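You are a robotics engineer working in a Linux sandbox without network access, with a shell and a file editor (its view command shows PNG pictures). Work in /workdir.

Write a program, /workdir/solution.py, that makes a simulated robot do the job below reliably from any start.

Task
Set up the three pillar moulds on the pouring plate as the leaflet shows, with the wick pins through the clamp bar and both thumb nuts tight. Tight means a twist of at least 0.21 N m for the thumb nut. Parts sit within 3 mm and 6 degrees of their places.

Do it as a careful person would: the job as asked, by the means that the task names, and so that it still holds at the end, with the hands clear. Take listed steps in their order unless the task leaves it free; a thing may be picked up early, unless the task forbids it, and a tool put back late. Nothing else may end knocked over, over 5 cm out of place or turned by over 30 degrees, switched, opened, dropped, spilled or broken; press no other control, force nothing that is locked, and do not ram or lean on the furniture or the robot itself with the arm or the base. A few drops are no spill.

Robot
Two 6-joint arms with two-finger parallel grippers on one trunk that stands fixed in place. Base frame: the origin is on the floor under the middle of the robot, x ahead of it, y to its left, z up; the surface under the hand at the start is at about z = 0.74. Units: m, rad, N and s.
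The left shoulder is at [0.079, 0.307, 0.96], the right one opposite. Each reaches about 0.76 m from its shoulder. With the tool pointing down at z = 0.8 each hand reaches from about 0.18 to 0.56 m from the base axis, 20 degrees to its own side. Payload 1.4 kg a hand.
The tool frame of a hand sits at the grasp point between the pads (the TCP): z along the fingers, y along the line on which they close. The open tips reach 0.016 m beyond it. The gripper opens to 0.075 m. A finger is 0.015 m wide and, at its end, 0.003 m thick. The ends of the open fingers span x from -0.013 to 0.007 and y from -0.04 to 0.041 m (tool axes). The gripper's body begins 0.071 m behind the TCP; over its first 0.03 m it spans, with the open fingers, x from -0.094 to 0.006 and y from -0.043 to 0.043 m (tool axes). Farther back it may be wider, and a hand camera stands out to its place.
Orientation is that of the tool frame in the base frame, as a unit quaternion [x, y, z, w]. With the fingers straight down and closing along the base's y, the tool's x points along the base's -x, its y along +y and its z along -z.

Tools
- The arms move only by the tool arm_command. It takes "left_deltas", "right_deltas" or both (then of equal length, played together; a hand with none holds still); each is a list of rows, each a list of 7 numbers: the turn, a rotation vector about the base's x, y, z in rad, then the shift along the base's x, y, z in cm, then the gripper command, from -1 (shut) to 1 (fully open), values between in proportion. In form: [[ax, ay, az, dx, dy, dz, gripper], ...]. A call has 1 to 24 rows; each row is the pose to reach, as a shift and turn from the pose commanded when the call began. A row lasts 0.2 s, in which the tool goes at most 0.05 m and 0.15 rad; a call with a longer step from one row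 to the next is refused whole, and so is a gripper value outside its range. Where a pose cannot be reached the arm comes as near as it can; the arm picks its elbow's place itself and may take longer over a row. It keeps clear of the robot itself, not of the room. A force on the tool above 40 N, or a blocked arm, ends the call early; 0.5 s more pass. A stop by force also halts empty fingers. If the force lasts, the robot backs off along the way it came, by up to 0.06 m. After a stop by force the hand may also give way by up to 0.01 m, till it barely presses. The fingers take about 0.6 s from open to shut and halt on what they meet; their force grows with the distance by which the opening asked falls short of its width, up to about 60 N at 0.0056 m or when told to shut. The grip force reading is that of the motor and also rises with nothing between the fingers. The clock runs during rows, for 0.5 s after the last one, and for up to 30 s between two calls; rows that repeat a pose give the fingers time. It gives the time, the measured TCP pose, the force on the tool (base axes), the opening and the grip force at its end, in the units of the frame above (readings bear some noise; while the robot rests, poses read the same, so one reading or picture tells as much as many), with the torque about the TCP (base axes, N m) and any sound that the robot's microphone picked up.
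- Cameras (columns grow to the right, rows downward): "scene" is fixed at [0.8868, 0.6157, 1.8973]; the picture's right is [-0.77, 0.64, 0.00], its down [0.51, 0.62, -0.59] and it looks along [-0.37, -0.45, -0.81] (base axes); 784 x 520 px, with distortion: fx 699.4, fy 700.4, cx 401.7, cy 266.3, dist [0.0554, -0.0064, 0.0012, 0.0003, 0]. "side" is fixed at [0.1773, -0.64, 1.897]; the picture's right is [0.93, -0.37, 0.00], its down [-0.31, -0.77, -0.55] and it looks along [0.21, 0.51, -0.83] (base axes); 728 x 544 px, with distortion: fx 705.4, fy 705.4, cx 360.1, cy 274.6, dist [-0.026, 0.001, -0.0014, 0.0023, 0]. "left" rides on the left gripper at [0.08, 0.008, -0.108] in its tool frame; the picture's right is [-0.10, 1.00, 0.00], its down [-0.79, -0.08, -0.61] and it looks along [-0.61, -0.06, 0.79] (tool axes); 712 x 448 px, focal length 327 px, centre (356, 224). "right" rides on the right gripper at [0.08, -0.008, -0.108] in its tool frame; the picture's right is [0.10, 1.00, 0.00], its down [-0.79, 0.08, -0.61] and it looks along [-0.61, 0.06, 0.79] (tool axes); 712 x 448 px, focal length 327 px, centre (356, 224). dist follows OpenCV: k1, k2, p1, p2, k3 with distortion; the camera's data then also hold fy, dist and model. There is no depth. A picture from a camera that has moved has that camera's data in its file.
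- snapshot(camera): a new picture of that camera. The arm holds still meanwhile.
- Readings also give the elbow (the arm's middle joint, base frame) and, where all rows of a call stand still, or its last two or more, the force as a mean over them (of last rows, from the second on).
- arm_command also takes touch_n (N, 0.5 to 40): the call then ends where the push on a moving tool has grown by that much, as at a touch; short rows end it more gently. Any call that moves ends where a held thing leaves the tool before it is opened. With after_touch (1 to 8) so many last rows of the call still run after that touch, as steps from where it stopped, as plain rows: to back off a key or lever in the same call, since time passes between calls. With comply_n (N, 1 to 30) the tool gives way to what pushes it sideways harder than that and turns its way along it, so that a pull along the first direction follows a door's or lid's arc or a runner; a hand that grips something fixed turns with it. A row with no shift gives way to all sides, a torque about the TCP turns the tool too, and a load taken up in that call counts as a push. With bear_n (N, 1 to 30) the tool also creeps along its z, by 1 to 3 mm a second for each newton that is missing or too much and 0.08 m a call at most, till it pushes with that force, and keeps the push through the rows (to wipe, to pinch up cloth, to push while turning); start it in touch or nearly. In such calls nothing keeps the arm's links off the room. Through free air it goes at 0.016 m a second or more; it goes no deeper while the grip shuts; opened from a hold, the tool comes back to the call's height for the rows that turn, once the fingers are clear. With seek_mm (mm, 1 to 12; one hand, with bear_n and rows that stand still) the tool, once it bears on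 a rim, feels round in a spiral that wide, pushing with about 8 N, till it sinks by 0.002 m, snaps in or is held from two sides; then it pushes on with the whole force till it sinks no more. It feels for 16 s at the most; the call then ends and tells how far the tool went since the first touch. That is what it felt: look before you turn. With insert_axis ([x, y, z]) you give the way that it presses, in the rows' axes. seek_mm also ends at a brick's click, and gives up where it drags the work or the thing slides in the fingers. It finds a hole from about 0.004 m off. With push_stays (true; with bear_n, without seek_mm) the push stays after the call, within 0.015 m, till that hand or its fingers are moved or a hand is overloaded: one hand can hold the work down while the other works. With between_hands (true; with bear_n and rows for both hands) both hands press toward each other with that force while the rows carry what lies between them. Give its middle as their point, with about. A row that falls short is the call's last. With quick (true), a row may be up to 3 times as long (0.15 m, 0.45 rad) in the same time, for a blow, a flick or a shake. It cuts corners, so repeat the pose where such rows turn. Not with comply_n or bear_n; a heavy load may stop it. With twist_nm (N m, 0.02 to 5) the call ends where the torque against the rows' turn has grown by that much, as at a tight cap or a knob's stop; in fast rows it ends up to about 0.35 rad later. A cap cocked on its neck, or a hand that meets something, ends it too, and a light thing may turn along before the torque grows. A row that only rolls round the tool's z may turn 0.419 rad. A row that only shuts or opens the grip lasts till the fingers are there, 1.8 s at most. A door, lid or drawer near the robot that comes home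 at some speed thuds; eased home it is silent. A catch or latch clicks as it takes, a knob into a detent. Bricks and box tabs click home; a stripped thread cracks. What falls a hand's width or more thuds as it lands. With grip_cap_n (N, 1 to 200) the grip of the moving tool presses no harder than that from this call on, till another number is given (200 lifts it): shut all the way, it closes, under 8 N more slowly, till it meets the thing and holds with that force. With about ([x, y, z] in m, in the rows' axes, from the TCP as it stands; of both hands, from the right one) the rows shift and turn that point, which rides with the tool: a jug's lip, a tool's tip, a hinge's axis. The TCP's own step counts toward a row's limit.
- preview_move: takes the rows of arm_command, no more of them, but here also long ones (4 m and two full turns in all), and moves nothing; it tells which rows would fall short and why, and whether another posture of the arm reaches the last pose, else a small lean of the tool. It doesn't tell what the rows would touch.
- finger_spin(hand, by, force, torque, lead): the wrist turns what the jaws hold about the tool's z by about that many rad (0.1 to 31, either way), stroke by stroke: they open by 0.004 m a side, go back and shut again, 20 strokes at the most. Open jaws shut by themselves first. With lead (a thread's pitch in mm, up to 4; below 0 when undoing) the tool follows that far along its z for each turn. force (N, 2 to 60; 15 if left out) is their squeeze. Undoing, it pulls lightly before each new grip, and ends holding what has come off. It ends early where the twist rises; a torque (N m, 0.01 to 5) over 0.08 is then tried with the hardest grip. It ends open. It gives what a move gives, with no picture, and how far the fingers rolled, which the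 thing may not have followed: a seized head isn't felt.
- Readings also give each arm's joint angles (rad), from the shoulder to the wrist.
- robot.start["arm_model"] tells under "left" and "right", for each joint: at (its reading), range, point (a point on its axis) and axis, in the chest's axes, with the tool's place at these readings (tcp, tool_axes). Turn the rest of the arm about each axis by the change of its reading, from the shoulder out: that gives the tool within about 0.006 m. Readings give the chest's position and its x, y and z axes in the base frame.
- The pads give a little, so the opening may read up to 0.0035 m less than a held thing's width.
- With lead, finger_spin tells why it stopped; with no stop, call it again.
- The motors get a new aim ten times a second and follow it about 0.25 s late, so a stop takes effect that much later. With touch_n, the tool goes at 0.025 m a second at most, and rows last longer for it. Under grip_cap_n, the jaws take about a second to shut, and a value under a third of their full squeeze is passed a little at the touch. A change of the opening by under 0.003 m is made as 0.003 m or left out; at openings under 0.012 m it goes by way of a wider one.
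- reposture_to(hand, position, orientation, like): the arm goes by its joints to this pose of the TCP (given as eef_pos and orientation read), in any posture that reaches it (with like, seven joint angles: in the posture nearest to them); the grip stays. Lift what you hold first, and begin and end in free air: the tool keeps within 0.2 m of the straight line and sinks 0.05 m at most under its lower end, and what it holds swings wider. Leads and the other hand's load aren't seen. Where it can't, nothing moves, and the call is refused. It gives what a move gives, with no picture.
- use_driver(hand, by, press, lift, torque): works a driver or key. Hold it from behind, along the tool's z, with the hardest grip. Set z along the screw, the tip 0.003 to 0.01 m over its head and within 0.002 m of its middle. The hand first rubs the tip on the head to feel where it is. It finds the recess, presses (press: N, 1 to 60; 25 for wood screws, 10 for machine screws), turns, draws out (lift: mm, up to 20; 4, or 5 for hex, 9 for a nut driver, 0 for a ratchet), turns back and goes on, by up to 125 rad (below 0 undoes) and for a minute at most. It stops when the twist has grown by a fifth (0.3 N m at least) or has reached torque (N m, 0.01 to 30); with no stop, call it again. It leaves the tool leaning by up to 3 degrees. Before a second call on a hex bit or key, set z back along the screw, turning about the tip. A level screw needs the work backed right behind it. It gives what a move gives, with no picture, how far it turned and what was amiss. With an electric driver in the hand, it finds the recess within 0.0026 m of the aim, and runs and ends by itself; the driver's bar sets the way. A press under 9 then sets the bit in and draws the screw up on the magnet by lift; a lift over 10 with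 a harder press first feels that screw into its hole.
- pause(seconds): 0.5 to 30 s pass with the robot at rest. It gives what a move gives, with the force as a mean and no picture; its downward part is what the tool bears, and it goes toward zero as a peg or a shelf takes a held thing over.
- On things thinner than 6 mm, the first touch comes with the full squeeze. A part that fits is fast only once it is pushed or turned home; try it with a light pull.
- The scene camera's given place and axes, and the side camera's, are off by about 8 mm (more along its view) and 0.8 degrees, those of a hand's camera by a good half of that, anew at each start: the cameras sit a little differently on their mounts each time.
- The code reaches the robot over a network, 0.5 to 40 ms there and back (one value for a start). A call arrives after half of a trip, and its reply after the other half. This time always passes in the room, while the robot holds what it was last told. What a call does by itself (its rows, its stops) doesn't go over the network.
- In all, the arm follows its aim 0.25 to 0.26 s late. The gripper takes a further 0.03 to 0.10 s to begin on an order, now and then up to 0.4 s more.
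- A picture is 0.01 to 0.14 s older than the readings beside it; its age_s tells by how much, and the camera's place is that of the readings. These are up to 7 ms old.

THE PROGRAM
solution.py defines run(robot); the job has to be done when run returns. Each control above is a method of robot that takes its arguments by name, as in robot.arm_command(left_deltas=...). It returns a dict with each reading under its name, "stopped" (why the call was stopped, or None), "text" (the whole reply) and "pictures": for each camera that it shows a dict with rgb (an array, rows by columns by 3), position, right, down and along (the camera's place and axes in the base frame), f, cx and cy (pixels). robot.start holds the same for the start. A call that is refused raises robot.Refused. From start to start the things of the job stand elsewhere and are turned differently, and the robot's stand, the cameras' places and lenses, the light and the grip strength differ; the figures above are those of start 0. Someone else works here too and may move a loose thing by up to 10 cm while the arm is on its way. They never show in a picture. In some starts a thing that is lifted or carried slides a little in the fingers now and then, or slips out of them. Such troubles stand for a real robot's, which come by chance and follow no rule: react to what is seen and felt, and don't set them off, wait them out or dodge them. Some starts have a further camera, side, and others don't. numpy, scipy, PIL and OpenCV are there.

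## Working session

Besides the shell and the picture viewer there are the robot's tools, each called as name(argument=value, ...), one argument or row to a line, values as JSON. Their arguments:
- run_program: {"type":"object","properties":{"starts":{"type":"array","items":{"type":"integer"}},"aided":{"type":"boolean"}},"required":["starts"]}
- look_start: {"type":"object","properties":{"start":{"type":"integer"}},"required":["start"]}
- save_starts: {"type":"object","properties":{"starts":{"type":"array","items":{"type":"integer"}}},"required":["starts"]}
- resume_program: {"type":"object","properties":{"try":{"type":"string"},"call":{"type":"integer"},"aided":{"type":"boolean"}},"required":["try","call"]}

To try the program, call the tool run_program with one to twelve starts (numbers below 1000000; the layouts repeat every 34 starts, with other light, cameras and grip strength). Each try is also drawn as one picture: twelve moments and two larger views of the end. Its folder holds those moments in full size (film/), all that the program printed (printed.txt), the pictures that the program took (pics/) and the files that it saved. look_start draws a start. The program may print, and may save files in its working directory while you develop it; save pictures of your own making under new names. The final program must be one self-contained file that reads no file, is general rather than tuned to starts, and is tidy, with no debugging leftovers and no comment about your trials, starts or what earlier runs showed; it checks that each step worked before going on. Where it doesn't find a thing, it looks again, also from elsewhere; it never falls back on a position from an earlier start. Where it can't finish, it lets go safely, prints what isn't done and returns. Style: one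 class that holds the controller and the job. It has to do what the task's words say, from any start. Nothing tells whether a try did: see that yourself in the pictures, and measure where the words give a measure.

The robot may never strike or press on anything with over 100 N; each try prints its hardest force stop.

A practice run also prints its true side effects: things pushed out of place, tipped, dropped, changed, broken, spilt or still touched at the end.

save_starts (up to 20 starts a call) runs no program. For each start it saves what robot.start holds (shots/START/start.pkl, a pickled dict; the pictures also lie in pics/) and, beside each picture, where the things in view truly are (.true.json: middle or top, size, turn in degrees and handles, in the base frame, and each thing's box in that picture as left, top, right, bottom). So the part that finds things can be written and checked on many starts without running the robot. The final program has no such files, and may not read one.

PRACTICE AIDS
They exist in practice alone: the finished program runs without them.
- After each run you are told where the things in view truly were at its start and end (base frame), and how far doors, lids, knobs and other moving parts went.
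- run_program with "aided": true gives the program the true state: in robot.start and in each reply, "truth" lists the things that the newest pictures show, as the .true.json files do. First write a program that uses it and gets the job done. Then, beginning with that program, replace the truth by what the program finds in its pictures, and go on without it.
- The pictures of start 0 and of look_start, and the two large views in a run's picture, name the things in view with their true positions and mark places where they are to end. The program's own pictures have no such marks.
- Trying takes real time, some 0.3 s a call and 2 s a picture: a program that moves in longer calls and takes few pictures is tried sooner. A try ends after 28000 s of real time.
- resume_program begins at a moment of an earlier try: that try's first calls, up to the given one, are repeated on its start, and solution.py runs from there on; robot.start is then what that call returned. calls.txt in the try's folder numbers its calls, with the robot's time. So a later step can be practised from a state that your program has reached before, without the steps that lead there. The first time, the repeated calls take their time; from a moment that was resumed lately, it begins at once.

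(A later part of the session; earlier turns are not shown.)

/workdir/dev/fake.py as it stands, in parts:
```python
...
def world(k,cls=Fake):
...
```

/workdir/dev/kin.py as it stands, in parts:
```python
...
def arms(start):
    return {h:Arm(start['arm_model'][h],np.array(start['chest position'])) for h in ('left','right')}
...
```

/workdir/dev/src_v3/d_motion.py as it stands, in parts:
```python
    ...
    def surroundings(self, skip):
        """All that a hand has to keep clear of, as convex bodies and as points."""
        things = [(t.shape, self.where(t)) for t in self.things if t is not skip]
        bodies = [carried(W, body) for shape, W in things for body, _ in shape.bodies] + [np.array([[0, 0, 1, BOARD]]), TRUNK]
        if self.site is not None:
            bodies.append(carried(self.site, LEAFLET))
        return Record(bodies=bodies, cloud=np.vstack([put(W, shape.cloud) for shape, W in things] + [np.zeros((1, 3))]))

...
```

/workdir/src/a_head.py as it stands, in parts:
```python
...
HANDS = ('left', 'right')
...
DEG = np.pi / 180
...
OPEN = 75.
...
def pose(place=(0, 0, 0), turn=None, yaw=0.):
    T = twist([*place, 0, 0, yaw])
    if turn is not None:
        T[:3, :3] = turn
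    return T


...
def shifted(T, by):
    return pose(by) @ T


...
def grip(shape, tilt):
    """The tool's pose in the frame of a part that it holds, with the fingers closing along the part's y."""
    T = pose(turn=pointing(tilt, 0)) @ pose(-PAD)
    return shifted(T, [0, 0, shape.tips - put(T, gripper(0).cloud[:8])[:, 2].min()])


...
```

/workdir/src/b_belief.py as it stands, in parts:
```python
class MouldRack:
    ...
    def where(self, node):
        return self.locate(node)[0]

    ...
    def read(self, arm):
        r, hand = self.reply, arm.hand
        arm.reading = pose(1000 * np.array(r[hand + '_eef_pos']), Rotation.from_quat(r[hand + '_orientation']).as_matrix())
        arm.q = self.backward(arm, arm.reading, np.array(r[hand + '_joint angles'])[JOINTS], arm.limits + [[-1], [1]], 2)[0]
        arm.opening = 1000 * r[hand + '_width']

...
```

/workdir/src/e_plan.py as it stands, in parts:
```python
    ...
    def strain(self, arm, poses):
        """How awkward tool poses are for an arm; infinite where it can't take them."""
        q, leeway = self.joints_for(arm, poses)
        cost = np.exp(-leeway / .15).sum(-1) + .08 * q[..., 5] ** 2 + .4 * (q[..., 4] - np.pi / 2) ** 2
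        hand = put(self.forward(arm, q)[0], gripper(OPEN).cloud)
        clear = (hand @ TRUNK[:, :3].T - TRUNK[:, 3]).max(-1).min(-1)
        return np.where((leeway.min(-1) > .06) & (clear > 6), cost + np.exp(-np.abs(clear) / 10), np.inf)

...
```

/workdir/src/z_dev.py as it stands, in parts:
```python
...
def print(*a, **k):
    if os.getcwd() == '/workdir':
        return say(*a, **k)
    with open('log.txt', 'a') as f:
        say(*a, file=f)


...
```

run_program(
  starts=[14,10,23,0],
  aided=true,
)

```text
start 14: the program ran to its end; ended at 248 s after 123 calls; force stops 1, the hardest at 40 N; side effects: none; picture: runs/041_start14/film.png
truly, at the start (base frame, m): pouring plate middle [0.563, 0.041, 0.822], turned -91.0 degrees; hexagon seal middle [0.507, 0.272, 0.761], turned -91.0 degrees; wick pin middle [0.608, 0.361, 0.805], turned -91.0 degrees; hexagon mould tube middle [0.398, -0.186, 0.793], turned -91.0 degrees; round seal middle [0.407, 0.274, 0.761], turned -91.0 degrees; wick pin middle [0.508, 0.362, 0.805], turned -91.0 degrees; round mould tube middle [0.598, -0.189, 0.793], turned -91.0 degrees; square seal middle [0.607, 0.271, 0.761], turned -91.0 degrees; wick pin middle [0.408, 0.364, 0.805], turned -91.0 degrees; square mould tube middle [0.498, -0.187, 0.793], turned -91.0 degrees; clamp bar middle [0.413, 0.044, 0.757], turned -91.0 degrees; nylon collar middle [0.397, -0.276, 0.755], turned -91.0 degrees; nylon collar middle [0.462, -0.277, 0.755], turned -91.0 degrees; thumb nut middle [0.532, -0.278, 0.758], turned -91.0 degrees; thumb nut middle [0.602, -0.279, 0.758], turned -91.0 degrees; pillar mould work board middle [0.503, 0.042, 0.745], turned -91.0 degrees
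truly, at the end (base frame, m): pouring plate middle [0.555, 0.043, 0.822], turned -89.0 degrees; hexagon seal middle [0.553, 0.12, 0.773], turned -89.0 degrees; wick pin middle [0.608, 0.361, 0.805], turned -91.0 degrees; hexagon mould tube middle [0.398, -0.186, 0.793], turned -91.0 degrees; round seal middle [0.555, 0.042, 0.773], turned -102.0 degrees; wick pin middle [0.508, 0.362, 0.805], turned -91.0 degrees; round mould tube middle [0.598, -0.189, 0.793], turned -91.0 degrees; square seal middle [0.543, 0.216, 0.767], turned -98.0 degrees; wick pin middle [0.408, 0.364, 0.805], turned -91.0 degrees; square mould tube middle [0.498, -0.187, 0.793], turned -91.0 degrees; clamp bar middle [0.413, 0.044, 0.757], turned -91.0 degrees; nylon collar middle [0.397, -0.276, 0.755], turned -91.0 degrees; nylon collar middle [0.462, -0.277, 0.755], turned -91.0 degrees; thumb nut middle [0.532, -0.278, 0.758], turned -91.0 degrees; thumb nut middle [0.602, -0.279, 0.758], turned -91.0 degrees
TROUBLE 38 the left arm was stopped
TROUBLE 100 the square seal slipped out of the fingers
TROUBLE 104 the square seal is not where it was
TROUBLE 108 the square seal is not where it was
TROUBLE 112 the square seal is not where it was
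TROUBLE 116 the square seal is not where it was
TROUBLE 120 the square seal is not where it was
FAILED square seal at the square pocket the square seal is not where it was

start 10: the program ran to its end; ended at 344 s after 187 calls; force stops 0; side effects: none; picture: runs/041_start10/film.png
truly, at the start (base frame, m): pouring plate middle [0.557, 0.148, 0.822], turned -93.0 degrees; hexagon seal middle [0.508, 0.38, 0.761], turned -93.0 degrees; wick pin middle [0.612, 0.466, 0.805], turned -93.0 degrees; hexagon mould tube middle [0.386, -0.074, 0.793], turned -93.0 degrees; round seal middle [0.408, 0.385, 0.761], turned -93.0 degrees; wick pin middle [0.512, 0.47, 0.805], turned -93.0 degrees; round mould tube middle [0.586, -0.084, 0.793], turned -93.0 degrees; square seal middle [0.608, 0.376, 0.761], turned -93.0 degrees; wick pin middle [0.412, 0.475, 0.805], turned -93.0 degrees; square mould tube middle [0.486, -0.079, 0.793], turned -93.0 degrees; clamp bar middle [0.407, 0.155, 0.757], turned -93.0 degrees; nylon collar middle [0.382, -0.164, 0.755], turned -93.0 degrees; nylon collar middle [0.446, -0.167, 0.755], turned -93.0 degrees; thumb nut middle [0.516, -0.171, 0.758], turned -93.0 degrees; thumb nut middle [0.586, -0.174, 0.758], turned -93.0 degrees; pillar mould work board middle [0.497, 0.151, 0.745], turned -93.0 degrees
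truly, at the end (base frame, m): pouring plate middle [0.491, 0.152, 0.822], turned -93.0 degrees; hexagon seal middle [0.496, 0.231, 0.773], turned -94.0 degrees; wick pin middle [0.612, 0.466, 0.805], turned -93.0 degrees; hexagon mould tube middle [0.386, -0.074, 0.793], turned -93.0 degrees; round seal middle [0.491, 0.153, 0.773], turned 164.0 degrees; wick pin middle [0.512, 0.47, 0.805], turned -93.0 degrees; round mould tube middle [0.585, -0.084, 0.793], turned -93.0 degrees; square seal middle [0.487, 0.074, 0.773], turned -94.0 degrees; wick pin middle [0.412, 0.475, 0.805], turned -93.0 degrees; square mould tube middle [0.485, -0.079, 0.793], turned -93.0 degrees; clamp bar middle [0.407, 0.156, 0.757], turned -93.0 degrees; nylon collar middle [0.381, -0.164, 0.755], turned -93.0 degrees; nylon collar middle [0.446, -0.167, 0.755], turned -93.0 degrees; thumb nut middle [0.516, -0.171, 0.758], turned -93.0 degrees; thumb nut middle [0.586, -0.174, 0.758], turned -93.0 degrees
TROUBLE 44 the plate is not where it was
TROUBLE 63 the plate is not where it was
TROUBLE 83 the plate stands too far off
TROUBLE 93 the clamp bar slipped out of the fingers

start 23: the program ran to its end; ended at 267 s after 143 calls; force stops 0; side effects: none; picture: runs/041_start23/film.png
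truly, at the start (base frame, m): pouring plate middle [0.565, 0.295, 0.822], turned -92.0 degrees; hexagon seal middle [0.511, 0.526, 0.761], turned -92.0 degrees; wick pin middle [0.614, 0.613, 0.805], turned -92.0 degrees; hexagon mould tube middle [0.398, 0.069, 0.793], turned -92.0 degrees; round seal middle [0.411, 0.529, 0.761], turned -92.0 degrees; wick pin middle [0.514, 0.616, 0.805], turned -92.0 degrees; round mould tube middle [0.598, 0.063, 0.793], turned -92.0 degrees; square seal middle [0.611, 0.523, 0.761], turned -92.0 degrees; wick pin middle [0.414, 0.619, 0.805], turned -92.0 degrees; square mould tube middle [0.498, 0.066, 0.793], turned -92.0 degrees; clamp bar middle [0.441, 0.269, 0.757], turned -73.0 degrees; nylon collar middle [0.395, -0.021, 0.755], turned -92.0 degrees; nylon collar middle [0.46, -0.023, 0.755], turned -92.0 degrees; thumb nut middle [0.53, -0.025, 0.758], turned -92.0 degrees; thumb nut middle [0.6, -0.027, 0.758], turned -92.0 degrees; pillar mould work board middle [0.505, 0.296, 0.745], turned -92.0 degrees
truly, at the end (base frame, m): pouring plate middle [0.518, 0.295, 0.822], turned -92.0 degrees; hexagon seal middle [0.52, 0.373, 0.773], turned -93.0 degrees; wick pin middle [0.614, 0.613, 0.805], turned -92.0 degrees; hexagon mould tube middle [0.398, 0.069, 0.793], turned -92.0 degrees; round seal middle [0.517, 0.295, 0.773], turned -52.0 degrees; wick pin middle [0.514, 0.616, 0.805], turned -92.0 degrees; round mould tube middle [0.598, 0.063, 0.793], turned -92.0 degrees; square seal middle [0.515, 0.217, 0.773], turned -92.0 degrees; wick pin middle [0.414, 0.619, 0.805], turned -92.0 degrees; square mould tube middle [0.498, 0.066, 0.793], turned -92.0 degrees; clamp bar middle [0.392, 0.299, 0.757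], turned 88.0 degrees; nylon collar middle [0.395, -0.021, 0.755], turned -92.0 degrees; nylon collar middle [0.46, -0.023, 0.755], turned -92.0 degrees; thumb nut middle [0.53, -0.025, 0.758], turned -92.0 degrees; thumb nut middle [0.6, -0.027, 0.758], turned -92.0 degrees; pillar mould work board middle [0.504, 0.296, 0.745], turned -92.0 degrees
TROUBLE 35 the clamp bar is not where it was

start 0: the program ran to its end; ended at 207 s after 125 calls; force stops 0; side effects: none; picture: runs/041_start0/film.png
truly, at the start (base frame, m): pouring plate middle [0.514, 0.046, 0.822], turned -89.0 degrees; hexagon seal middle [0.45, 0.274, 0.761], turned -89.0 degrees; wick pin middle [0.548, 0.366, 0.805], turned -89.0 degrees; hexagon mould tube middle [0.359, -0.187, 0.793], turned -89.0 degrees; round seal middle [0.35, 0.272, 0.761], turned -89.0 degrees; wick pin middle [0.448, 0.364, 0.805], turned -89.0 degrees; round mould tube middle [0.559, -0.184, 0.793], turned -89.0 degrees; square seal middle [0.55, 0.276, 0.761], turned -89.0 degrees; wick pin middle [0.348, 0.362, 0.805], turned -89.0 degrees; square mould tube middle [0.459, -0.186, 0.793], turned -89.0 degrees; clamp bar middle [0.371, 0.065, 0.757], turned -98.0 degrees; nylon collar middle [0.36, -0.277, 0.755], turned -89.0 degrees; nylon collar middle [0.425, -0.276, 0.755], turned -89.0 degrees; thumb nut middle [0.495, -0.275, 0.758], turned -89.0 degrees; thumb nut middle [0.565, -0.274, 0.758], turned -89.0 degrees; pillar mould work board middle [0.454, 0.044, 0.745], turned -89.0 degrees
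truly, at the end (base frame, m): pouring plate middle [0.514, 0.045, 0.822], turned -89.0 degrees; hexagon seal middle [0.513, 0.123, 0.773], turned -89.0 degrees; wick pin middle [0.548, 0.366, 0.805], turned -89.0 degrees; hexagon mould tube middle [0.359, -0.187, 0.793], turned -89.0 degrees; round seal middle [0.514, 0.045, 0.773], turned -114.0 degrees; wick pin middle [0.448, 0.364, 0.805], turned -89.0 degrees; round mould tube middle [0.559, -0.184, 0.793], turned -89.0 degrees; square seal middle [0.516, -0.033, 0.773], turned -89.0 degrees; wick pin middle [0.348, 0.362, 0.805], turned -89.0 degrees; square mould tube middle [0.459, -0.186, 0.793], turned -89.0 degrees; clamp bar middle [0.371, 0.065, 0.757], turned -98.0 degrees; nylon collar middle [0.361, -0.277, 0.755], turned -89.0 degrees; nylon collar middle [0.425, -0.276, 0.755], turned -89.0 degrees; thumb nut middle [0.495, -0.275, 0.758], turned -89.0 degrees; thumb nut middle [0.565, -0.274, 0.758], turned -89.0 degrees; lavender pane middle [0.603, 0.57, 0.807], turned -90.0 degrees
TROUBLE 46 the plate is not where it was
```

```bash
cd /workdir; for s in 14 10 23; do echo == $s; awk '/STEP 1 /,/STEP 2 /' runs/041_start$s/log.txt | grep -v -E "cmp (wick|[a-z]* seal|[a-z]* tube|collar|thumb)" | cut -c1-170 | head -70; done
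```

```text
== 14
STEP 1 plate within reach
 grasp plate 1.2 left 30
  look 27 left t=82.0 [-1.1  1.   0.2] [-0.1 -0.1 -0.1] ppl0.95 sse1.12 rtu1.10 0.2 
  look 29 left t=83.8 [-0.2 -0.9 -0.2] [-0.  -0.1 -0.1] ppl0.92 rtu0.79 0.2 
  settle True 5 [[0.9, 0.5, 0.5]] sag [-1.  2. -3.  1.  1. -1.] fr [3. 8. 5. 4. 5. 3.]
   pull [-0.  0. -7.] [-22.4   3.6  -3.2] [ 1.8  4.8 -1.2] [7.6, -1.7, 2.6]
   pull [-2.  0. -7.] [-7.   1.3  1.6] [ 0.3  1.4 -0.1] [3.0, -0.2, 5.4]
   ! 38 95.2 stopped in row 2 (left hand): the force on the tool passed its limit at 40 N (the readings are from after the stop); the commanded pose is now the measured o
   cmp plate [522.7  39.5 822.3] [-40.3  -1.5   0.3] -91.5 -91.0 tilt 0 rel [ 0.  0. 71.]
   cmp clamp bar [421.5  41.  757. ] [ 8.5 -3.   0. ] 88.5 -91.0 tilt 0 rel [   1. -150.    6.]
 TROUBLE 38 95.2 RuntimeError('the left arm was stopped')
   cmp plate [522.7  39.5 822.3] [-40.3  -1.5   0.3] -91.5 -91.0 tilt 0 rel [ 0.  0. 71.]
   cmp clamp bar [421.5  41.  757. ] [ 8.5 -3.   0. ] 88.5 -91.0 tilt 0 rel [   1. -150.    6.]
CHECKPOINT stage 2 call 39 t=97.2 cpu=35 clock=01:42:15
STEP 2 hexagon seal at the hexagon pocket
== 10
STEP 1 plate within reach
 grasp plate 0.6 left 10
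  look 31 left t=84.0 [-0.8  0.8 -1.1] [-0.1  0.2  0.1] ppl0.95 sse1.09 rtu1.03 0.2 
  look 33 left t=85.8 [-0.9 -0.9 -0.9] [ 0.1 -0.   0.1] ppl0.92 0.2 
  settle True 5 [[0.5, 1.0, -0.2]] sag [ 1. -0. -3.  2. -2.  1.] fr [3. 9. 9. 6. 4. 3.]
   pull [-0.  0. -7.] [-41.2   3.1   0.7] [ 1.   9.1 -0.9] [6.2, 0.2, 2.0]
   pull [-2.  0. -7.] [ 7.2 -3.6  8.5] [-0.9 -1.2 -0. ] [-1.1, 0.0, 0.3]
  look 44 left t=99.8 [-1.   0.8 -0.4] [-0.2 -0.   0.1] ppl0.71 cba1.11 sse1.07 rtu1.09 0.3 
  FORGET plate [499. 150. 751.] 0.7111438071082219
   cmp plate [498.5 149.8 822.2] [-50.5   1.8   0.2] -92.8 -93.0 tilt 0 rel [ 0.  0. 71.]
   cmp clamp bar [407.9 154.7 757.1] [ 0.9 -0.3  0.1] -92.9 -93.0 tilt 0 rel [  -0.  -142.2    6. ]
 TROUBLE 44 99.8 RuntimeError('the plate is not where it was')
  look 46 left t=102.6 UNALIGNED [0. 0. 0.] [0. 0. 0.]  0.4 
  look 48 left t=103.9 UNALIGNED [0. 0. 0.] [0. 0. 0.]  0.4 
  look 50 left t=105.9 [-0.4 -0.6  0.3] [ 0.  -0.1 -0.2] cba1.10 hse1.08 htu1.03 0.1 
  finds [('plate', 0.68, [550.0, 148.0]), ('plate', 0.68, [550.0, 147.0])] 42
 grasp plate 0.5 left 10
  look 52 left t=121.9 [-0.4 -0.6 -0.6] [-0.1  0.  -0.2] sse1.08 rtu1.02 ppl0.94 0.2 
  look 54 left t=123.7 [-0.  -0.9 -0.1] [-0.  -0.  -0.1] ppl0.90 0.2 
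   pull [-0.  0. -7.] [-5.8 -2.1  5.1] [-0.6  1.7 -0.3] [-0.1, -0.1, 0.3]
   pull [-2.  0. -7.] [18.6 -5.2 13.3] [-1.2 -4.   0.1] [0.9, -0.2, 4.5]
  look 63 left t=135.1 [-0.2  0.8 -0.2] [-0.1 -0.1  0.1] cba1.11 hse1.05 sse1.03 rtu1.06 ppl0.69 0.4 
  FORGET plate [482. 151. 751.] 0.6927596320628835
   cmp clamp bar [407.9 154.1 757.1] [ 0.9 -0.9  0.1] -92.9 -93.0 tilt 0 rel [  -0.1 -137.2    6. ]
   cmp plate [482.2 150.9 822.2] [-61.8   2.9   0.2] -92.9 -93.0 tilt 0 rel [ 0.  0. 71.]
 TROUBLE 63 135.1 RuntimeError('the plate is not where it was')
  look 65 left t=137.9 UNALIGNED [0. 0. 0.] [0. 0. 0.]  0.4 
  look 67 left t=139.1 UNALIGNED [0. 0. 0.] [0. 0. 0.]  0.5 
  look 69 left t=141.2 [-0.5 -0.7  0.5] [ 0.  -0.1 -0.1] cba1.09 hse1.06 htu1.03 0.2 
  finds [('plate', 0.68, [545.0, 147.0]), ('plate', 0.68, [545.0, 147.0])] 57
 grasp plate 0.5 left 10
  look 71 left t=156.8 [-0.3 -0.3 -0.6] [-0.1  0.  -0.1] sse1.04 rtu0.99 ppl0.92 0.2 
  look 73 left t=158.6 [-0.2 -0.9 -0.6] [ 0.1 -0.  -0. ] ppl0.91 0.2 
  settle True 4 [[-0.8, -0.6, -0.1]] sag [ 1. -2. -4.  1. -1.  1.] fr [2. 7. 3. 3. 3. 3.]
   pull [-0.  0. -7.] [-40.1   4.   -0.4] [ 1.4  8.6 -1. ] [5.7, 0.0, 2.8]
   pull [-2.  0. -7.] [14.2 -4.1 13.6] [-1.1 -3.   0.1] [1.1, 0.1, 1.8]
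  look 83 left t=172.0 [-6.6  0.7 -0.2] [-0.1 -0.1  0.4] cba1.11 hse1.05 sse1.05 rtu1.09 ppl0.75 0.4 
   cmp clamp bar [401.3 154.4 757.1] [-5.7 -0.6  0.1] -92.7 -93.0 tilt 0 rel [   4.3 -132.1    6. ]
   cmp plate [527.5 147.6 823. ] [-11.5  -0.4   1. ] -94.9 -93.0 tilt 0 rel [ 0.  0. 71.]
 TROUBLE 83 172.0 RuntimeError('the plate stands too far off')
 grasp clamp bar 1.5 left 0
  look 85 left t=183.2 [-0.3 -0.2 -0.5] [-0.  -0.2  0.1] cba1.10 rtu0.94 ppl0.71 0.2 
  look 87 left t=184.9 [-1.1 -1.4  0.8] [ 0.1 -0.2 -0.1] cba1.10 ppl0.85 0.2 
  settle True 4 [[1.0, -0.0, 1.6]] sag [ 0. -0. -1. -2. -0. -1.] fr [2. 7. 3. 3. 3. 3.]
  jaws 21.2 59.7
  FORGET clamp bar [403. 155. 770.] 1.09964890588576
   ! 93 190.7 stopped in row 4 (left hand): the held thing left the tool; the commanded pose is now the measured one {} [402. 153. 788.] 0.0
   cmp plate [531.6 149.5 822.8] [-7.4  1.5  0.8] -91.8 -93.0 tilt 0 rel [ 0.  0. 71.]
 TROUBLE 93 190.7 RuntimeError('the clamp bar slipped out of the fingers')
  look 95 left t=196.1 [-0.9 -2.8  0. ] [-0.1 -0.2 -0.3] rse1.05 stu1.08 htu1.04 ppl1.02 0.1 
  finds [('clamp bar', 0.73, [400.0, 153.0]), ('clamp bar', 0.73, [400.0, 153.0]), ('clamp bar', 0.55, [399.0, 129.0]), ('clamp bar', 0.55, [399.0, 129.0]), ('clamp bar',
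 grasp plate 0.5 left 10
  look 97 left t=207.6 [-0.7 -1.   0.1] [-0.1  0.1  0. ] sse1.05 rtu0.97 ppl0.92 0.2 
  look 99 left t=209.4 [-0.8 -0.8 -0.5] [0.1 0.  0.1] ppl0.90 0.2 
   pull [-0.  0. -7.] [-39.5   4.4   0.8] [ 1.6  8.5 -0.2] [6.5, -0.2, 0.6]
   pull [-2.  0. -7.] [-34.6   4.2   0.8] [ 1.   8.1 -0.5] [6.8, -0.5, 2.3]
   pull [-4.  0. -7.] [-26.6   3.6   1. ] [ 0.7  6.  -0.3] [5.6, -0.9, 3.1]
   pull [-6.  0. -7.] [-15.3   3.1   2.2] [ 0.7  3.7 -0.1] [10.1, -0.3, 2.5]
   pull [-8.  0. -7.] [-3.1  1.3  2.8] [0.3 0.6 0. ] [5.6, -0.2, 2.2]
   pull [-10.   0.  -7.] [5.3 0.2 2.6] [-0.3 -1.1  0.3] [8.7, -0.4, 6.5]
  look 112 left t=229.2 [-1.3  0.1  0.2] [-0.1  0.   0.3] sse1.01 stu1.01 rtu1.04 ppl0.93 cba1.08 0.3 
   cmp plate [483.9 148.7 822.6] [-7.1 -3.3  0.6] -93.2 -93.0 tilt 0 rel [ 0.  0. 71.]
   cmp clamp bar [399.8 151.5 757. ] [-7.2 -4.5  0. ] -93.0 -93.0 tilt 0 rel [  0.6 -84.1   6. ]
CHECKPOINT stage 2 call 112 t=229.2 cpu=80 clock=01:45:02
STEP 2 hexagon seal at the hexagon pocket
== 23
STEP 1 plate within reach
 grasp clamp bar 1.4 left 0
  look 33 left t=88.2 [-0.5 -0.3 -0.4] [ 0.  -0.3  0.2] ppl0.98 cba1.15 0.2 
  look 35 left t=90.0 [ 0.3 -0.6  0.6] [ 0.3  0.  -0.3] ppl0.94 cba0.66 0.2 
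  FORGET clamp bar [433. 273. 751.] 0.6550601371212891
   cmp plate [557.  299.1 822.3] [-8.   4.1  0.3] -91.2 -92.0 tilt 0 rel [ 0.  0. 71.]
 TROUBLE 35 90.0 RuntimeError('the clamp bar is not where it was')
  look 37 left t=95.7 [ 0.8  0.4 -0.5] [-0.2 -0.1 -0. ] ppl1.03 stu1.09 0.1 
  finds [('clamp bar', 0.74, [433.0, 338.0]), ('clamp bar', 0.74, [433.0, 338.0]), ('clamp bar', 0.58, [440.0, 315.0]), ('clamp bar', 0.56, [417.0, 390.0]), ('clamp bar',
 grasp clamp bar 1.5 left 0
  look 39 left t=108.5 [ 0.4 -0.5 -0.2] [-0.4  0.  -0.1] ppl0.97 cba1.12 0.2 
  look 41 left t=110.3 [ 0.  -0.3 -0.1] [-0.1 -0.  -0. ] ppl0.94 cba1.12 0.2 
  jaws 21.3 54.4
  look 47 left t=122.7 [-0.2  0.1  0.4] [ 0.  -0.1  0. ] ppl0.97 cba1.12 0.2  slid [ 0.6  0.  -0.2] [ 0.  0. -0.]
  look 53 left t=130.1 [-0.2  0.4 -0.1] [ 0.1 -0.2  0. ] ppl0.94 cba1.10 0.3 
   cmp clamp bar [384.4 303.2 757. ] [-7.6  4.2  0. ] 88.7 88.0 tilt 0 rel [   1. -173.    6.]
 grasp plate 0.4 left 10
  look 55 left t=135.7 [-0.8  1.4 -0.4] [-0.   0.   0.1] ppl0.98 sse0.85 rtu1.04 0.2 
  look 57 left t=137.6 [-0.5  0.3 -0.9] [0.1 0.1 0. ] ppl0.95 0.2 
  settle True 4 [[-0.4, -0.5, -1.1]] sag [ 0. -3.  3. -1.  1. -1.] fr [3. 5. 3. 3. 5. 3.]
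   pull [-0.  0. -7.] [-38.8  -0.9   1. ] [-0.1  8.8 -0.1] [6.7, -0.5, 1.8]
   pull [-2.  0. -7.] [-32.1  -0.8   0.8] [-0.1  7.5 -0.1] [6.0, -0.1, 2.6]
   pull [-4.  0. -7.] [-21.6   0.1   1.3] [-0.1  4.8  0.1] [3.6, -0.1, 2.9]
   pull [-6.  0. -7.] [-11.6  -0.9   2.2] [-0.1  2.9  0.1] [7.0, 0.1, 4.3]
   pull [-8.  0. -7.] [-3.3 -1.8  3.8] [-0.1  0.9 -0.3] [5.9, -0.7, 3.7]
   pull [-10.   0.  -7.] [ 4.2 -0.2  3.2] [-0.2 -0.7 -0. ] [10.1, 0.5, 7.2]
  look 71 left t=158.6 [-0.8 -0.   0.1] [-0.1  0.  -0.1] ppl0.99 sse0.74 rtu1.07 0.3 
   cmp plate [509.4 301.5 822.4] [-8.6  6.5  0.4] -91.8 -92.0 tilt 0 rel [ 0.  0. 71.]
   cmp clamp bar [384.5 303.3 757.1] [-7.5  4.3  0.1] 88.8 88.0 tilt 0 rel [   0.  -126.1    6. ]
CHECKPOINT stage 2 call 71 t=158.6 cpu=38 clock=01:43:17
STEP 2 hexagon seal at the hexagon pocket
```

```bash
cd /workdir; grep -E "^   ! " runs/041_start14/log.txt | cut -c1-400; awk '/STEP 4 /,0' runs/041_start14/log.txt | cut -c1-200 | head -50; cat dev/crop.py; cat dev/lk.py
```

```text
   ! 38 95.2 stopped in row 2 (left hand): the force on the tool passed its limit at 40 N (the readings are from after the stop); the commanded pose is now the measured one {} [500.  41. 769.] 19.8
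   ! 100 184.3 stopped in row 13 (left hand): the held thing left the tool; the commanded pose is now the measured one {} [536. 134. 972.] 4.3
STEP 4 square seal at the square pocket
 grasp square seal 2.2 left 40
  look 89 left t=169.6 [-0.3 -1.1 -0.3] [-0.2  0.2 -0.1] ppl0.73 hse1.04 sse1.07 wpi1.00 0.1 
  look 91 left t=171.4 [-0.3  1.1  0.1] [-0.1  0.2  0. ] ppl0.93 sse1.04 wpi1.08 0.2 
  settle True 6 [[1.1, -0.3, 0.7]] sag [ -2.   3.  -6. -13.   0.   6.] fr [2. 8. 5. 6. 6. 2.]
  jaws 35.3 7.2
  FORGET square seal [538. 135. 943.] 1.0387055399602587
   ! 100 184.3 stopped in row 13 (left hand): the held thing left the tool; the commanded pose is now the measured one {} [536. 134. 972.] 4.3
 TROUBLE 100 184.3 RuntimeError('the square seal slipped out of the fingers')
  look 102 left t=187.0 [ 0.  -1.  -0.2] [ 0.2  0.  -0.1] ppl0.97 cba1.07 hse1.03 rse1.02 wpi1.04 0.2 
  finds [('square seal', 0.55, [550.0, 215.0]), ('square seal', 0.55, [550.0, 215.0])] 43
 grasp square seal 3.0 left 40
  look 104 left t=192.3 [-1.2 -0.8 -0.2] [ 0.1  0.  -0.2] ppl0.89 cba1.14 hse0.85 rse0.80 sse0.60 0.2 
  FORGET square seal [550. 215. 751.] 0.5950274810636179
 TROUBLE 104 192.3 RuntimeError('the square seal is not where it was')
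  look 106 left t=197.6 [ 0.3  0.3 -0.1] [0.1 0.  0.2] ppl0.97 hse1.04 wpi1.10 rse1.03 wpi1.07 0.1 
  finds [('square seal', 0.53, [550.0, 214.0]), ('square seal', 0.53, [550.0, 214.0])] 44
 grasp square seal 3.4 left 40
  look 108 left t=203.5 [-1.1 -0.8 -0.2] [ 0.  -0.  -0.1] ppl0.92 cba1.11 hse0.90 rse0.82 sse0.67 0.2 
  FORGET square seal [550. 214. 751.] 0.6730812296837034
 TROUBLE 108 203.5 RuntimeError('the square seal is not where it was')
  look 110 left t=208.8 [-0.   0.4 -0.2] [0.  0.  0.1] ppl0.98 cba1.10 hse1.02 wpi1.06 rse1.05 wpi1.06 0.2 
  finds [('square seal', 0.53, [550.0, 214.0]), ('square seal', 0.52, [550.0, 214.0])] 45
 grasp square seal 3.4 left 40
  look 112 left t=214.7 [-0.7 -0.9 -0.2] [-0.  -0.1  0. ] ppl0.94 cba1.12 hse0.89 rse0.81 sse0.63 0.1 
  FORGET square seal [550. 214. 751.] 0.6337939841902954
 TROUBLE 112 214.7 RuntimeError('the square seal is not where it was')
  look 114 left t=219.9 [ 0.2  0.4 -0.1] [ 0.1 -0.   0.2] ppl0.98 cba1.06 hse1.04 wpi1.07 rse1.05 wpi1.05 0.2 
  finds [('square seal', 0.52, [550.0, 214.0]), ('square seal', 0.52, [550.0, 214.0])] 47
 grasp square seal 3.4 left 40
  look 116 left t=225.8 [-0.9 -0.2  0. ] [ 0.  -0.1  0.1] ppl0.93 cba1.13 hse0.90 rse0.83 sse0.63 0.2 
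  FORGET square seal [551. 214. 751.] 0.6326810092183016
 TROUBLE 116 225.8 RuntimeError('the square seal is not where it was')
  look 118 left t=231.1 [ 0.2 -0.1 -0.1] [0. 0. 0.] ppl0.97 cba1.11 hse1.03 wpi1.08 rse1.05 wpi1.06 0.2 
  finds [('square seal', 0.53, [551.0, 214.0]), ('square seal', 0.53, [550.0, 214.0])] 48
 grasp square seal 3.5 left 40
  look 120 left t=236.9 [-0.4 -0.6 -0.2] [ 0.  -0.  -0.1] ppl0.94 cba1.12 hse0.86 rse0.83 sse0.62 0.2 
  FORGET square seal [551. 214. 751.] 0.6162476187337321
 TROUBLE 120 236.9 RuntimeError('the square seal is not where it was')
FAILED square seal at the square pocket the square seal is not where it was
  look 122 left t=242.2 [ 0.1  0.2 -0.1] [0.1 0.1 0.2] ppl0.97 cba1.10 hse1.03 wpi1.11 rse1.05 wpi1.04 0.2 
  finds [('square seal', 0.54, [551.0, 216.0]), ('square seal', 0.53, [551.0, 214.0])] 49
let go None 247.6
"""crop.py name files... : crops around a thing, raw and overlaid"""
import sys; sys.path.insert(0,'/workdir/dev')
from lk import *
name=sys.argv[1]; cols=[]
for f in sys.argv[2:]:
    m,a,v=replay(f); ts=[t for t in m.things if name in t.name]
    t=min(ts,key=lambda t:np.linalg.norm(m.where(t)[:3,3]-m.where(a.tool)[:3,3]))
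    m.study(v); T=m.expect(v,t)[0]; c=m.pixels(v,put(T,t.shape.middle))[0]; r=int(min(220,1.35*t.shape.radius*v.f/T[2,3]+14)); k=200/r
    M=np.array([[-k,0,200+k*c[0]],[0,-k,200+k*c[1]]]); raw=cv2.warpAffine(np.clip(v.image,0,255).astype('uint8'),M,(400,400),flags=cv2.INTER_CUBIC); im=raw.copy()
    for u in m.things+[t]*all(t is not u for u in m.things):
        U=m.expect(v,u)[0]; e=m.outline(v,u.shape,m.blockers(v,u),U)
        for p in m.pixels(v,put(U,e.points))@M[:,:2].T+M[:,2]: cv2.circle(im,tuple(int(round(x)) for x in p),1,(0,255,0) if u is t else (0,120,255),-1)
    cv2.putText(raw,f.split('start')[1][:-4],(5,18),0,.6,(255,255,0),2); cols.append(np.vstack([raw,im]))
cv2.imwrite('/workdir/v/m.png',np.hstack(cols)[...,::-1])
import sys,glob
exec(''.join(open(f).read() for f in sorted(glob.glob('/workdir/src/[a-z]_*.py'))))
def draw(m,view,things=None,scale=2):
    im=cv2.resize(np.clip(view.image,0,255).astype('uint8'),None,fx=scale,fy=scale,interpolation=cv2.INTER_CUBIC)
    for t in things or m.things:
        T=m.expect(view,t)[0]; e=m.outline(view,t.shape,m.blockers(view,t),T)
        for u,v in m.pixels(view,put(T,e.points)): cv2.circle(im,(int((u+.5)*scale),int((v+.5)*scale)),1,(255,0,0) if t.score is None or t.score<GOOD else (0,255,0),-1)
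    return im
def replay(f):
    m=Dev.load(f); a=m.arms[m.hand]; v=m.view(a,m.shot); return m,a,v
if __name__=='__main__':
    out=[]
    for f in sys.argv[1:]:
        m,a,v=replay(f); m.study(v); print([(t.name,round(t.score,2)) for t in m.things if t.score is not None])
        out.append(draw(m,v)[::-1,::-1])
    cv2.imwrite('/workdir/v/m.png',np.vstack(out)[...,::-1])
```

```bash
cd /workdir; cat > dev/hook.py <<'E'
import sys
exec(open('/workdir/dev/fake.py').read().split("if __name__=='__main__'")[0])
for k in (1,5,6,10,14,15,16,17,18,23,32):
    m=world(k); W=m.where(m.plate); out=[]
    for hand in HANDS:
      arm=m.arms[hand]
      for x in (0,-39,39):
        row=[]
        for tilt in range(0,61,10):
            sh=Record(tips=2.5); link=pose([x,55,0],yaw=np.pi/2)@grip(sh,tilt*DEG)
            P=np.array([W@link,shifted(W@link,[0,0,20]),W@link@pose([0,0,-70]),W@pose([0,-60,0])@link])
            c=m.strain(arm,P).max()
            room=m.room(P[:3],OPEN,None,m.surroundings(None)).min()
            if c<np.inf: row.append(f'{tilt}:{c:.1f}/{room:.0f}')
        if row: out.append(f'{hand[0]}{x} '+' '.join(row[:3]))
    print(k,W[:2,3].round(),' | '.join(out))
E
python3 dev/hook.py
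```

```text
1 [558. 180.] l0 20:0.3/2 30:0.0/1 40:0.0/1 | l-39 20:0.1/2 30:0.0/0 40:0.0/-1 | l39 30:0.0/0 40:0.0/-1 50:0.0/-2
5 [560. 183.] l0 20:0.4/2 30:0.0/1 40:0.0/1 | l-39 20:0.2/2 30:0.0/0 40:0.0/-1 | l39 30:0.0/0 40:0.0/-1 50:0.0/-2
6 [551. 145.] l0 20:0.5/2 30:0.0/1 40:0.0/1 | l-39 20:0.1/2 30:0.0/0 40:0.0/-1 | l39 30:0.0/0 40:0.0/-1 50:0.1/-1 | r39 60:0.4/-20
10 [557. 148.] l0 30:0.0/1 40:0.0/1 50:0.0/1 | l-39 20:0.3/2 30:0.0/0 40:0.0/-1 | l39 30:0.0/0 40:0.0/-1 50:0.0/-2 | r39 60:0.8/-20
14 [563.  41.] l0 40:0.1/1 50:0.1/1 60:0.1/-20 | l-39 30:0.2/0 40:0.0/-1 50:0.1/-2 | l39 40:0.2/-1 50:0.1/-2 60:0.1/-20 | r0 50:0.2/1 60:0.2/-20 | r-39 60:0.3/-20 | r39 40:0.3/-1 50:0.1/-2 60:0.2/-20
15 [565. 198.] l0 20:0.6/2 30:0.0/1 40:0.0/1 | l-39 20:0.3/2 30:0.0/0 40:0.0/-1 | l39 30:0.0/0 40:0.0/-1 50:0.0/-1
16 [552. 281.] l0 20:0.0/2 30:0.0/1 40:0.0/1 | l-39 20:0.0/2 30:0.0/0 40:0.0/-1 | l39 20:0.1/2 30:0.0/0 40:0.0/-1
17 [553. 275.] l0 20:0.1/2 30:0.0/1 40:0.0/1 | l-39 20:0.0/2 30:0.0/0 40:0.0/-1 | l39 20:0.1/2 30:0.0/0 40:0.0/-1
18 [510. 275.] l0 10:0.1/2 20:0.0/2 30:0.0/1 | l-39 10:0.1/2 20:0.0/2 30:0.0/0 | l39 10:0.1/2 20:0.0/2 30:0.0/0
23 [565. 294.] l0 20:0.1/2 30:0.0/1 40:0.0/1 | l-39 20:0.2/2 30:0.0/0 40:0.0/-1 | l39 20:0.2/2 30:0.0/0 40:0.0/-1
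32 [508. 280.] l0 10:0.1/2 20:0.0/2 30:0.0/1 | l-39 10:0.1/2 20:0.0/2 30:0.0/0 | l39 10:0.1/2 20:0.0/2 30:0.0/0
```

```bash
cd /workdir; python3 dev/crop.py "square seal" runs/041_start14/lk_104.pkl runs/041_start14/lk_108.pkl runs/041_start14/lk_106.pkl 2>&1 | tail -3
```

```text
  File "/workdir/dev/crop.py", line 7, in <module>
    t=min(ts,key=lambda t:np.linalg.norm(m.where(t)[:3,3]-m.where(a.tool)[:3,3]))
ValueError: min() iterable argument is empty
```

View /workdir/v/m.png

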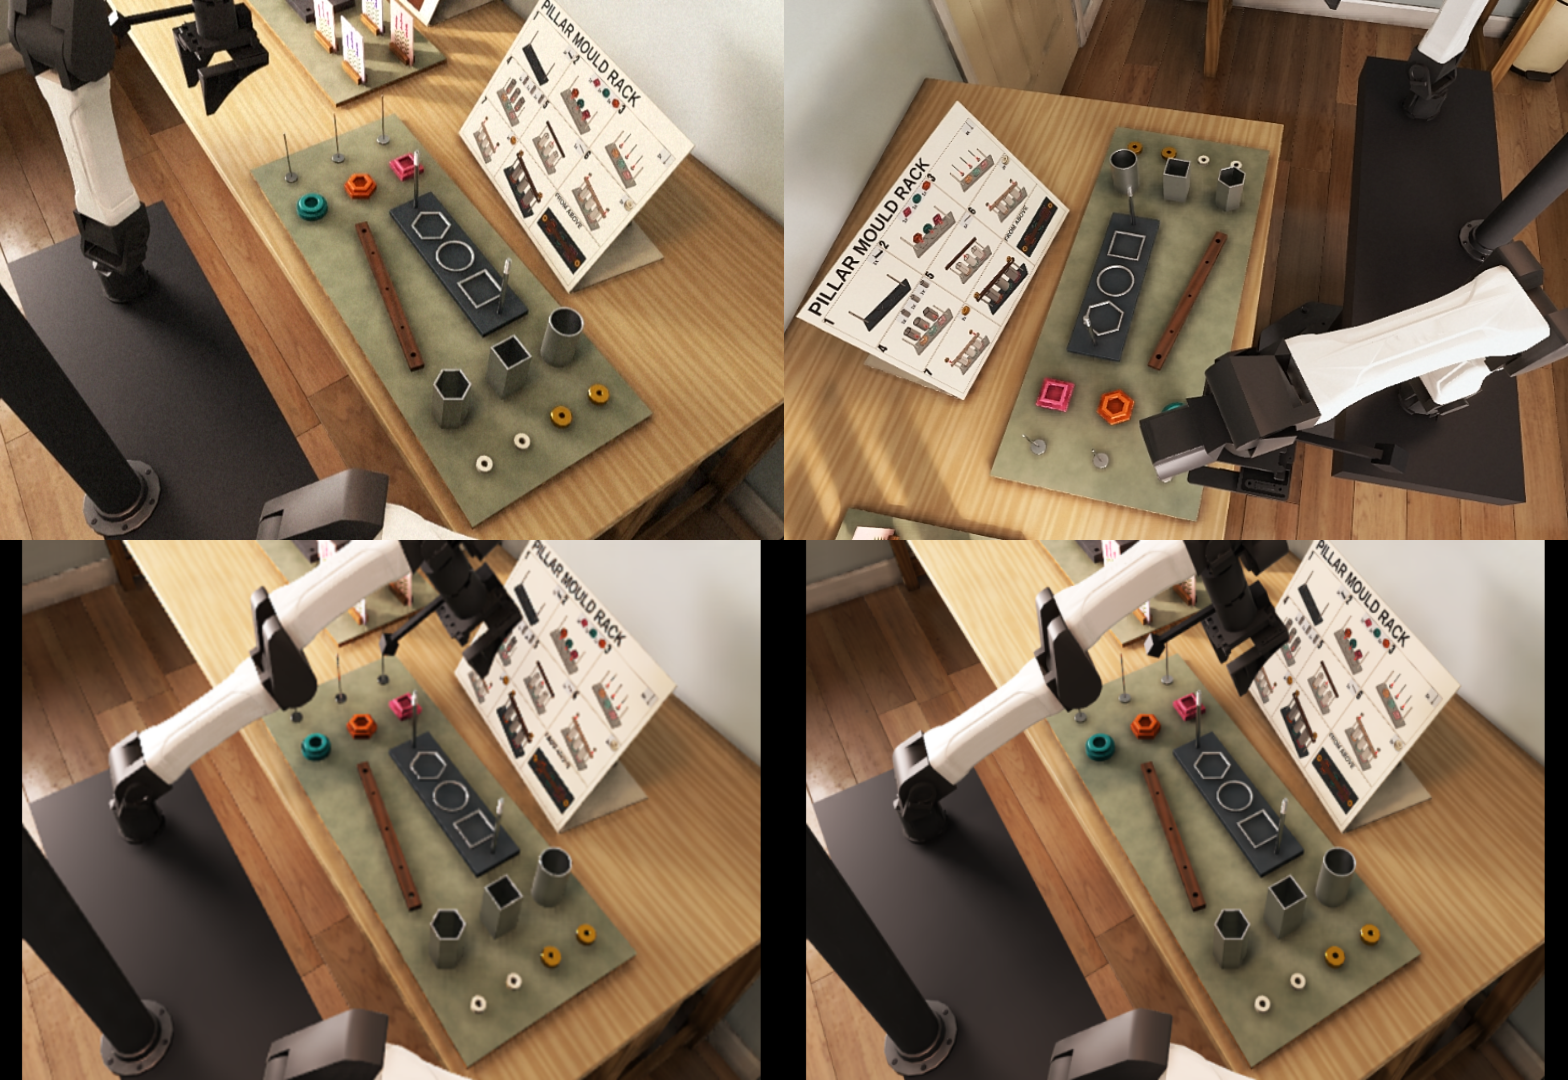

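```bash
cd /workdir; python3 dev/crop.py "square seal" runs/041_start14/lk_104.pkl runs/041_start14/lk_108.pkl 2>&1 | tail -3
```

```text
  look 104 left t=192.3 [-1.2 -0.8 -0.2] [ 0.1  0.  -0.2] ppl0.89 cba1.14 hse0.85 rse0.80 sse0.60 0.2 
  look 108 left t=203.5 [-1.1 -0.8 -0.2] [ 0.  -0.  -0.1] ppl0.92 cba1.11 hse0.90 rse0.82 sse0.67 0.2 
```

View /workdir/v/m.png

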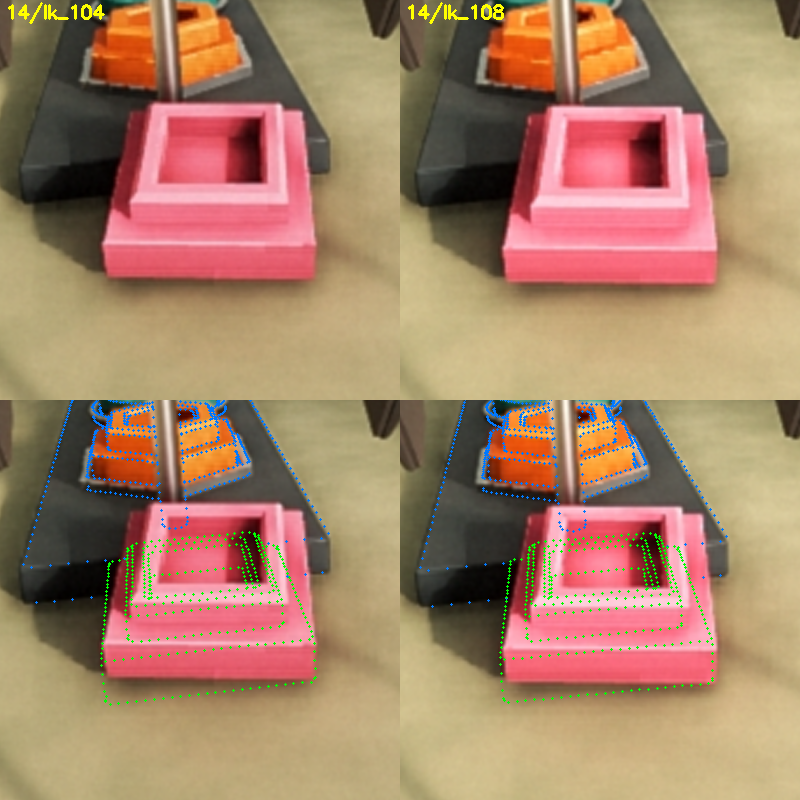

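```bash
cd /workdir; for d in runs/0[2-4]*_start*; do f=$d/log.txt; [ -f $f ] || f=$d/printed.txt; n=$(grep -c " grasp " $f 2>/dev/null); s=$(grep -B3 "slipped out of the f" $f 2>/dev/null | grep -E "FORGET|   ! " | cut -c1-60 | tr '\n' ' '); [ "${n:-0}" -gt 2 ] && echo "$d grasps=$n $s"; done | cut -c1-260
```

```text
runs/030_start0 grasps=3 
runs/030_start23 grasps=12 
runs/030_start5 grasps=6 
runs/033_start0 grasps=7 
runs/033_start14 grasps=8   FORGET plate [520.  43. 752.] 0.8922381753502665    ! 36 101.3 stopped in row 10 (left hand): the held thing  
runs/033_start16 grasps=16 
runs/033_start23 grasps=16 
runs/033_start27 grasps=17   FORGET thumb nut [ 491. -163.  860.] 1.0549755206297078    ! 371 598.0 stopped in row 7 (right hand): the held thing   FORGET thumb nut [ 496. -207.  770.] 1.030113270361988    ! 384 613.1 stopped in row 4 (right hand): the held th
runs/033_start28 grasps=10 
runs/033_start3 grasps=14 
runs/033_start33 grasps=14 
runs/033_start5 grasps=15 
runs/033_start6 grasps=16 
runs/033_start9 grasps=15 
runs/040_start0 grasps=3 
runs/040_start1 grasps=7 
runs/040_start10 grasps=15   FORGET plate [519. 147. 754.] 0.8831054622008236    ! 40 100.1 stopped in row 9 (left hand): the held thing l 
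runs/040_start12 grasps=14 
runs/040_start14 grasps=12   FORGET plate [536.  40. 753.] 0.9040213356892062    ! 43 99.9 stopped in row 6 (left hand): the held thing le   FORGET plate [487.  44. 754.] 0.9295501658864465    ! 54 125.3 stopped in row 14 (left hand): the held thing  
runs/040_start17 grasps=8 
runs/040_start20 grasps=22 
runs/040_start23 grasps=14 
runs/040_start28 grasps=6 
runs/040_start30 grasps=15 
runs/040_start33 grasps=6 
runs/040_start6 grasps=19 
runs/041_start0 grasps=3 
runs/041_start10 grasps=8 
runs/041_start14 grasps=9   FORGET square seal [538. 135. 943.] 1.0387055399602587    ! 100 184.3 stopped in row 13 (left hand): the held thing 
runs/041_start23 grasps=6 
```

```bash
cd /workdir; for d in runs/0[2-4]*_start*; do f=$d/log.txt; [ -f $f ] || f=$d/printed.txt; grep -H -E "FORGET" $f 2>/dev/null | awk '{print}' | grep -v plate | cut -c1-110 | uniq | head -4; done | head -70
```

```text
runs/030_start23/printed.txt:  FORGET square seal [603. 528. 751.] 0.24011679915665401
runs/030_start23/printed.txt:  FORGET square seal [597. 520. 751.] 0.28911943148009245
runs/030_start23/printed.txt:  FORGET square seal [608. 521. 751.] 0.30129995716955466
runs/030_start23/printed.txt:  FORGET square seal [617. 519. 751.] 0.39429364393932476
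runs/033_start12/log.txt:  FORGET round tube [338. 160. 751.] 0.3059447000083288
runs/033_start12/log.txt:  FORGET wick pin [426. -39. 751.] 0.24135597292285915
runs/033_start12/log.txt:  FORGET hexagon seal [390. 204. 900.] 0.39356405722044624
runs/033_start16/log.txt:  FORGET wick pin [607. 116. 751.] 0.08582771161619643
runs/033_start16/log.txt:  FORGET clamp bar [440. 315. 751.] 0.05284348497437618
runs/033_start16/log.txt:  FORGET clamp bar [440. 314. 751.] 0.05284348497437618
runs/033_start27/log.txt:  FORGET clamp bar [329.  62. 751.] 0.29229603760783035
runs/033_start27/log.txt:  FORGET thumb nut [ 491. -163.  860.] 1.0549755206297078
runs/033_start27/log.txt:  FORGET thumb nut [ 496. -207.  770.] 1.030113270361988
runs/033_start28/log.txt:  FORGET clamp bar [373.  76. 751.] None
runs/033_start6/log.txt:  FORGET square tube [482. -84. 751.] 0.05091038616195683
runs/033_start6/log.txt:  FORGET thumb nut [ 586. -176.  751.] 0.33554514147923936
runs/033_start9/log.txt:  FORGET round seal [286. 321. 751.] 0.12416084725341285
runs/040_start0/log.txt:  FORGET hexagon seal [445. 272. 751.] 0.24560277740223266
runs/040_start0/log.txt:  FORGET hexagon seal [486.  25. 751.] 0.3195062803722332
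runs/040_start10/log.txt:  FORGET clamp bar [400. 153. 751.] 0.20101054233104007
runs/040_start10/log.txt:  FORGET hexagon seal [502. 380. 751.] 0.6446376728339059
runs/040_start12/log.txt:  FORGET round tube [338. 157. 751.] 0.3093740999009315
runs/040_start12/log.txt:  FORGET square tube [334.  98. 751.] 0.2559531772351553
runs/040_start14/log.txt:  FORGET hexagon seal [498. 272. 751.] 0.3024506859827021
runs/040_start14/log.txt:  FORGET square seal [597. 270. 751.] 0.36001515872608153
runs/040_start14/log.txt:  FORGET square seal [563. 273. 751.] 0.33458405446060385
runs/040_start14/log.txt:  FORGET square seal [527. 274. 751.] 0.2981579349632451
runs/040_start20/log.txt:  FORGET square seal [520. 366. 751.] 0.5715379864633894
runs/040_start20/log.txt:  FORGET square seal [506. 366. 751.] 0.6106876122514727
runs/040_start23/log.txt:  FORGET hexagon seal [504. 529. 751.] 0.4053167375012168
runs/040_start23/log.txt:  FORGET square seal [603. 528. 751.] 0.25077755060480705
runs/040_start23/log.txt:  FORGET square seal [567. 524. 751.] 0.3685188010342698
runs/040_start23/log.txt:  FORGET square seal [543. 522. 751.] 0.27964928613792744
runs/040_start28/log.txt:  FORGET hexagon seal [441. 315. 750.] 0.640306205777025
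runs/040_start33/log.txt:  FORGET hexagon seal [396. 462. 752.] 0.7045021897471155
runs/041_start10/log.txt:  FORGET clamp bar [403. 155. 770.] 1.09964890588576
runs/041_start14/log.txt:  FORGET square seal [538. 135. 943.] 1.0387055399602587
runs/041_start14/log.txt:  FORGET square seal [550. 215. 751.] 0.5950274810636179
runs/041_start14/log.txt:  FORGET square seal [550. 214. 751.] 0.6730812296837034
runs/041_start14/log.txt:  FORGET square seal [550. 214. 751.] 0.6337939841902954
runs/041_start23/log.txt:  FORGET clamp bar [433. 273. 751.] 0.6550601371212891
```

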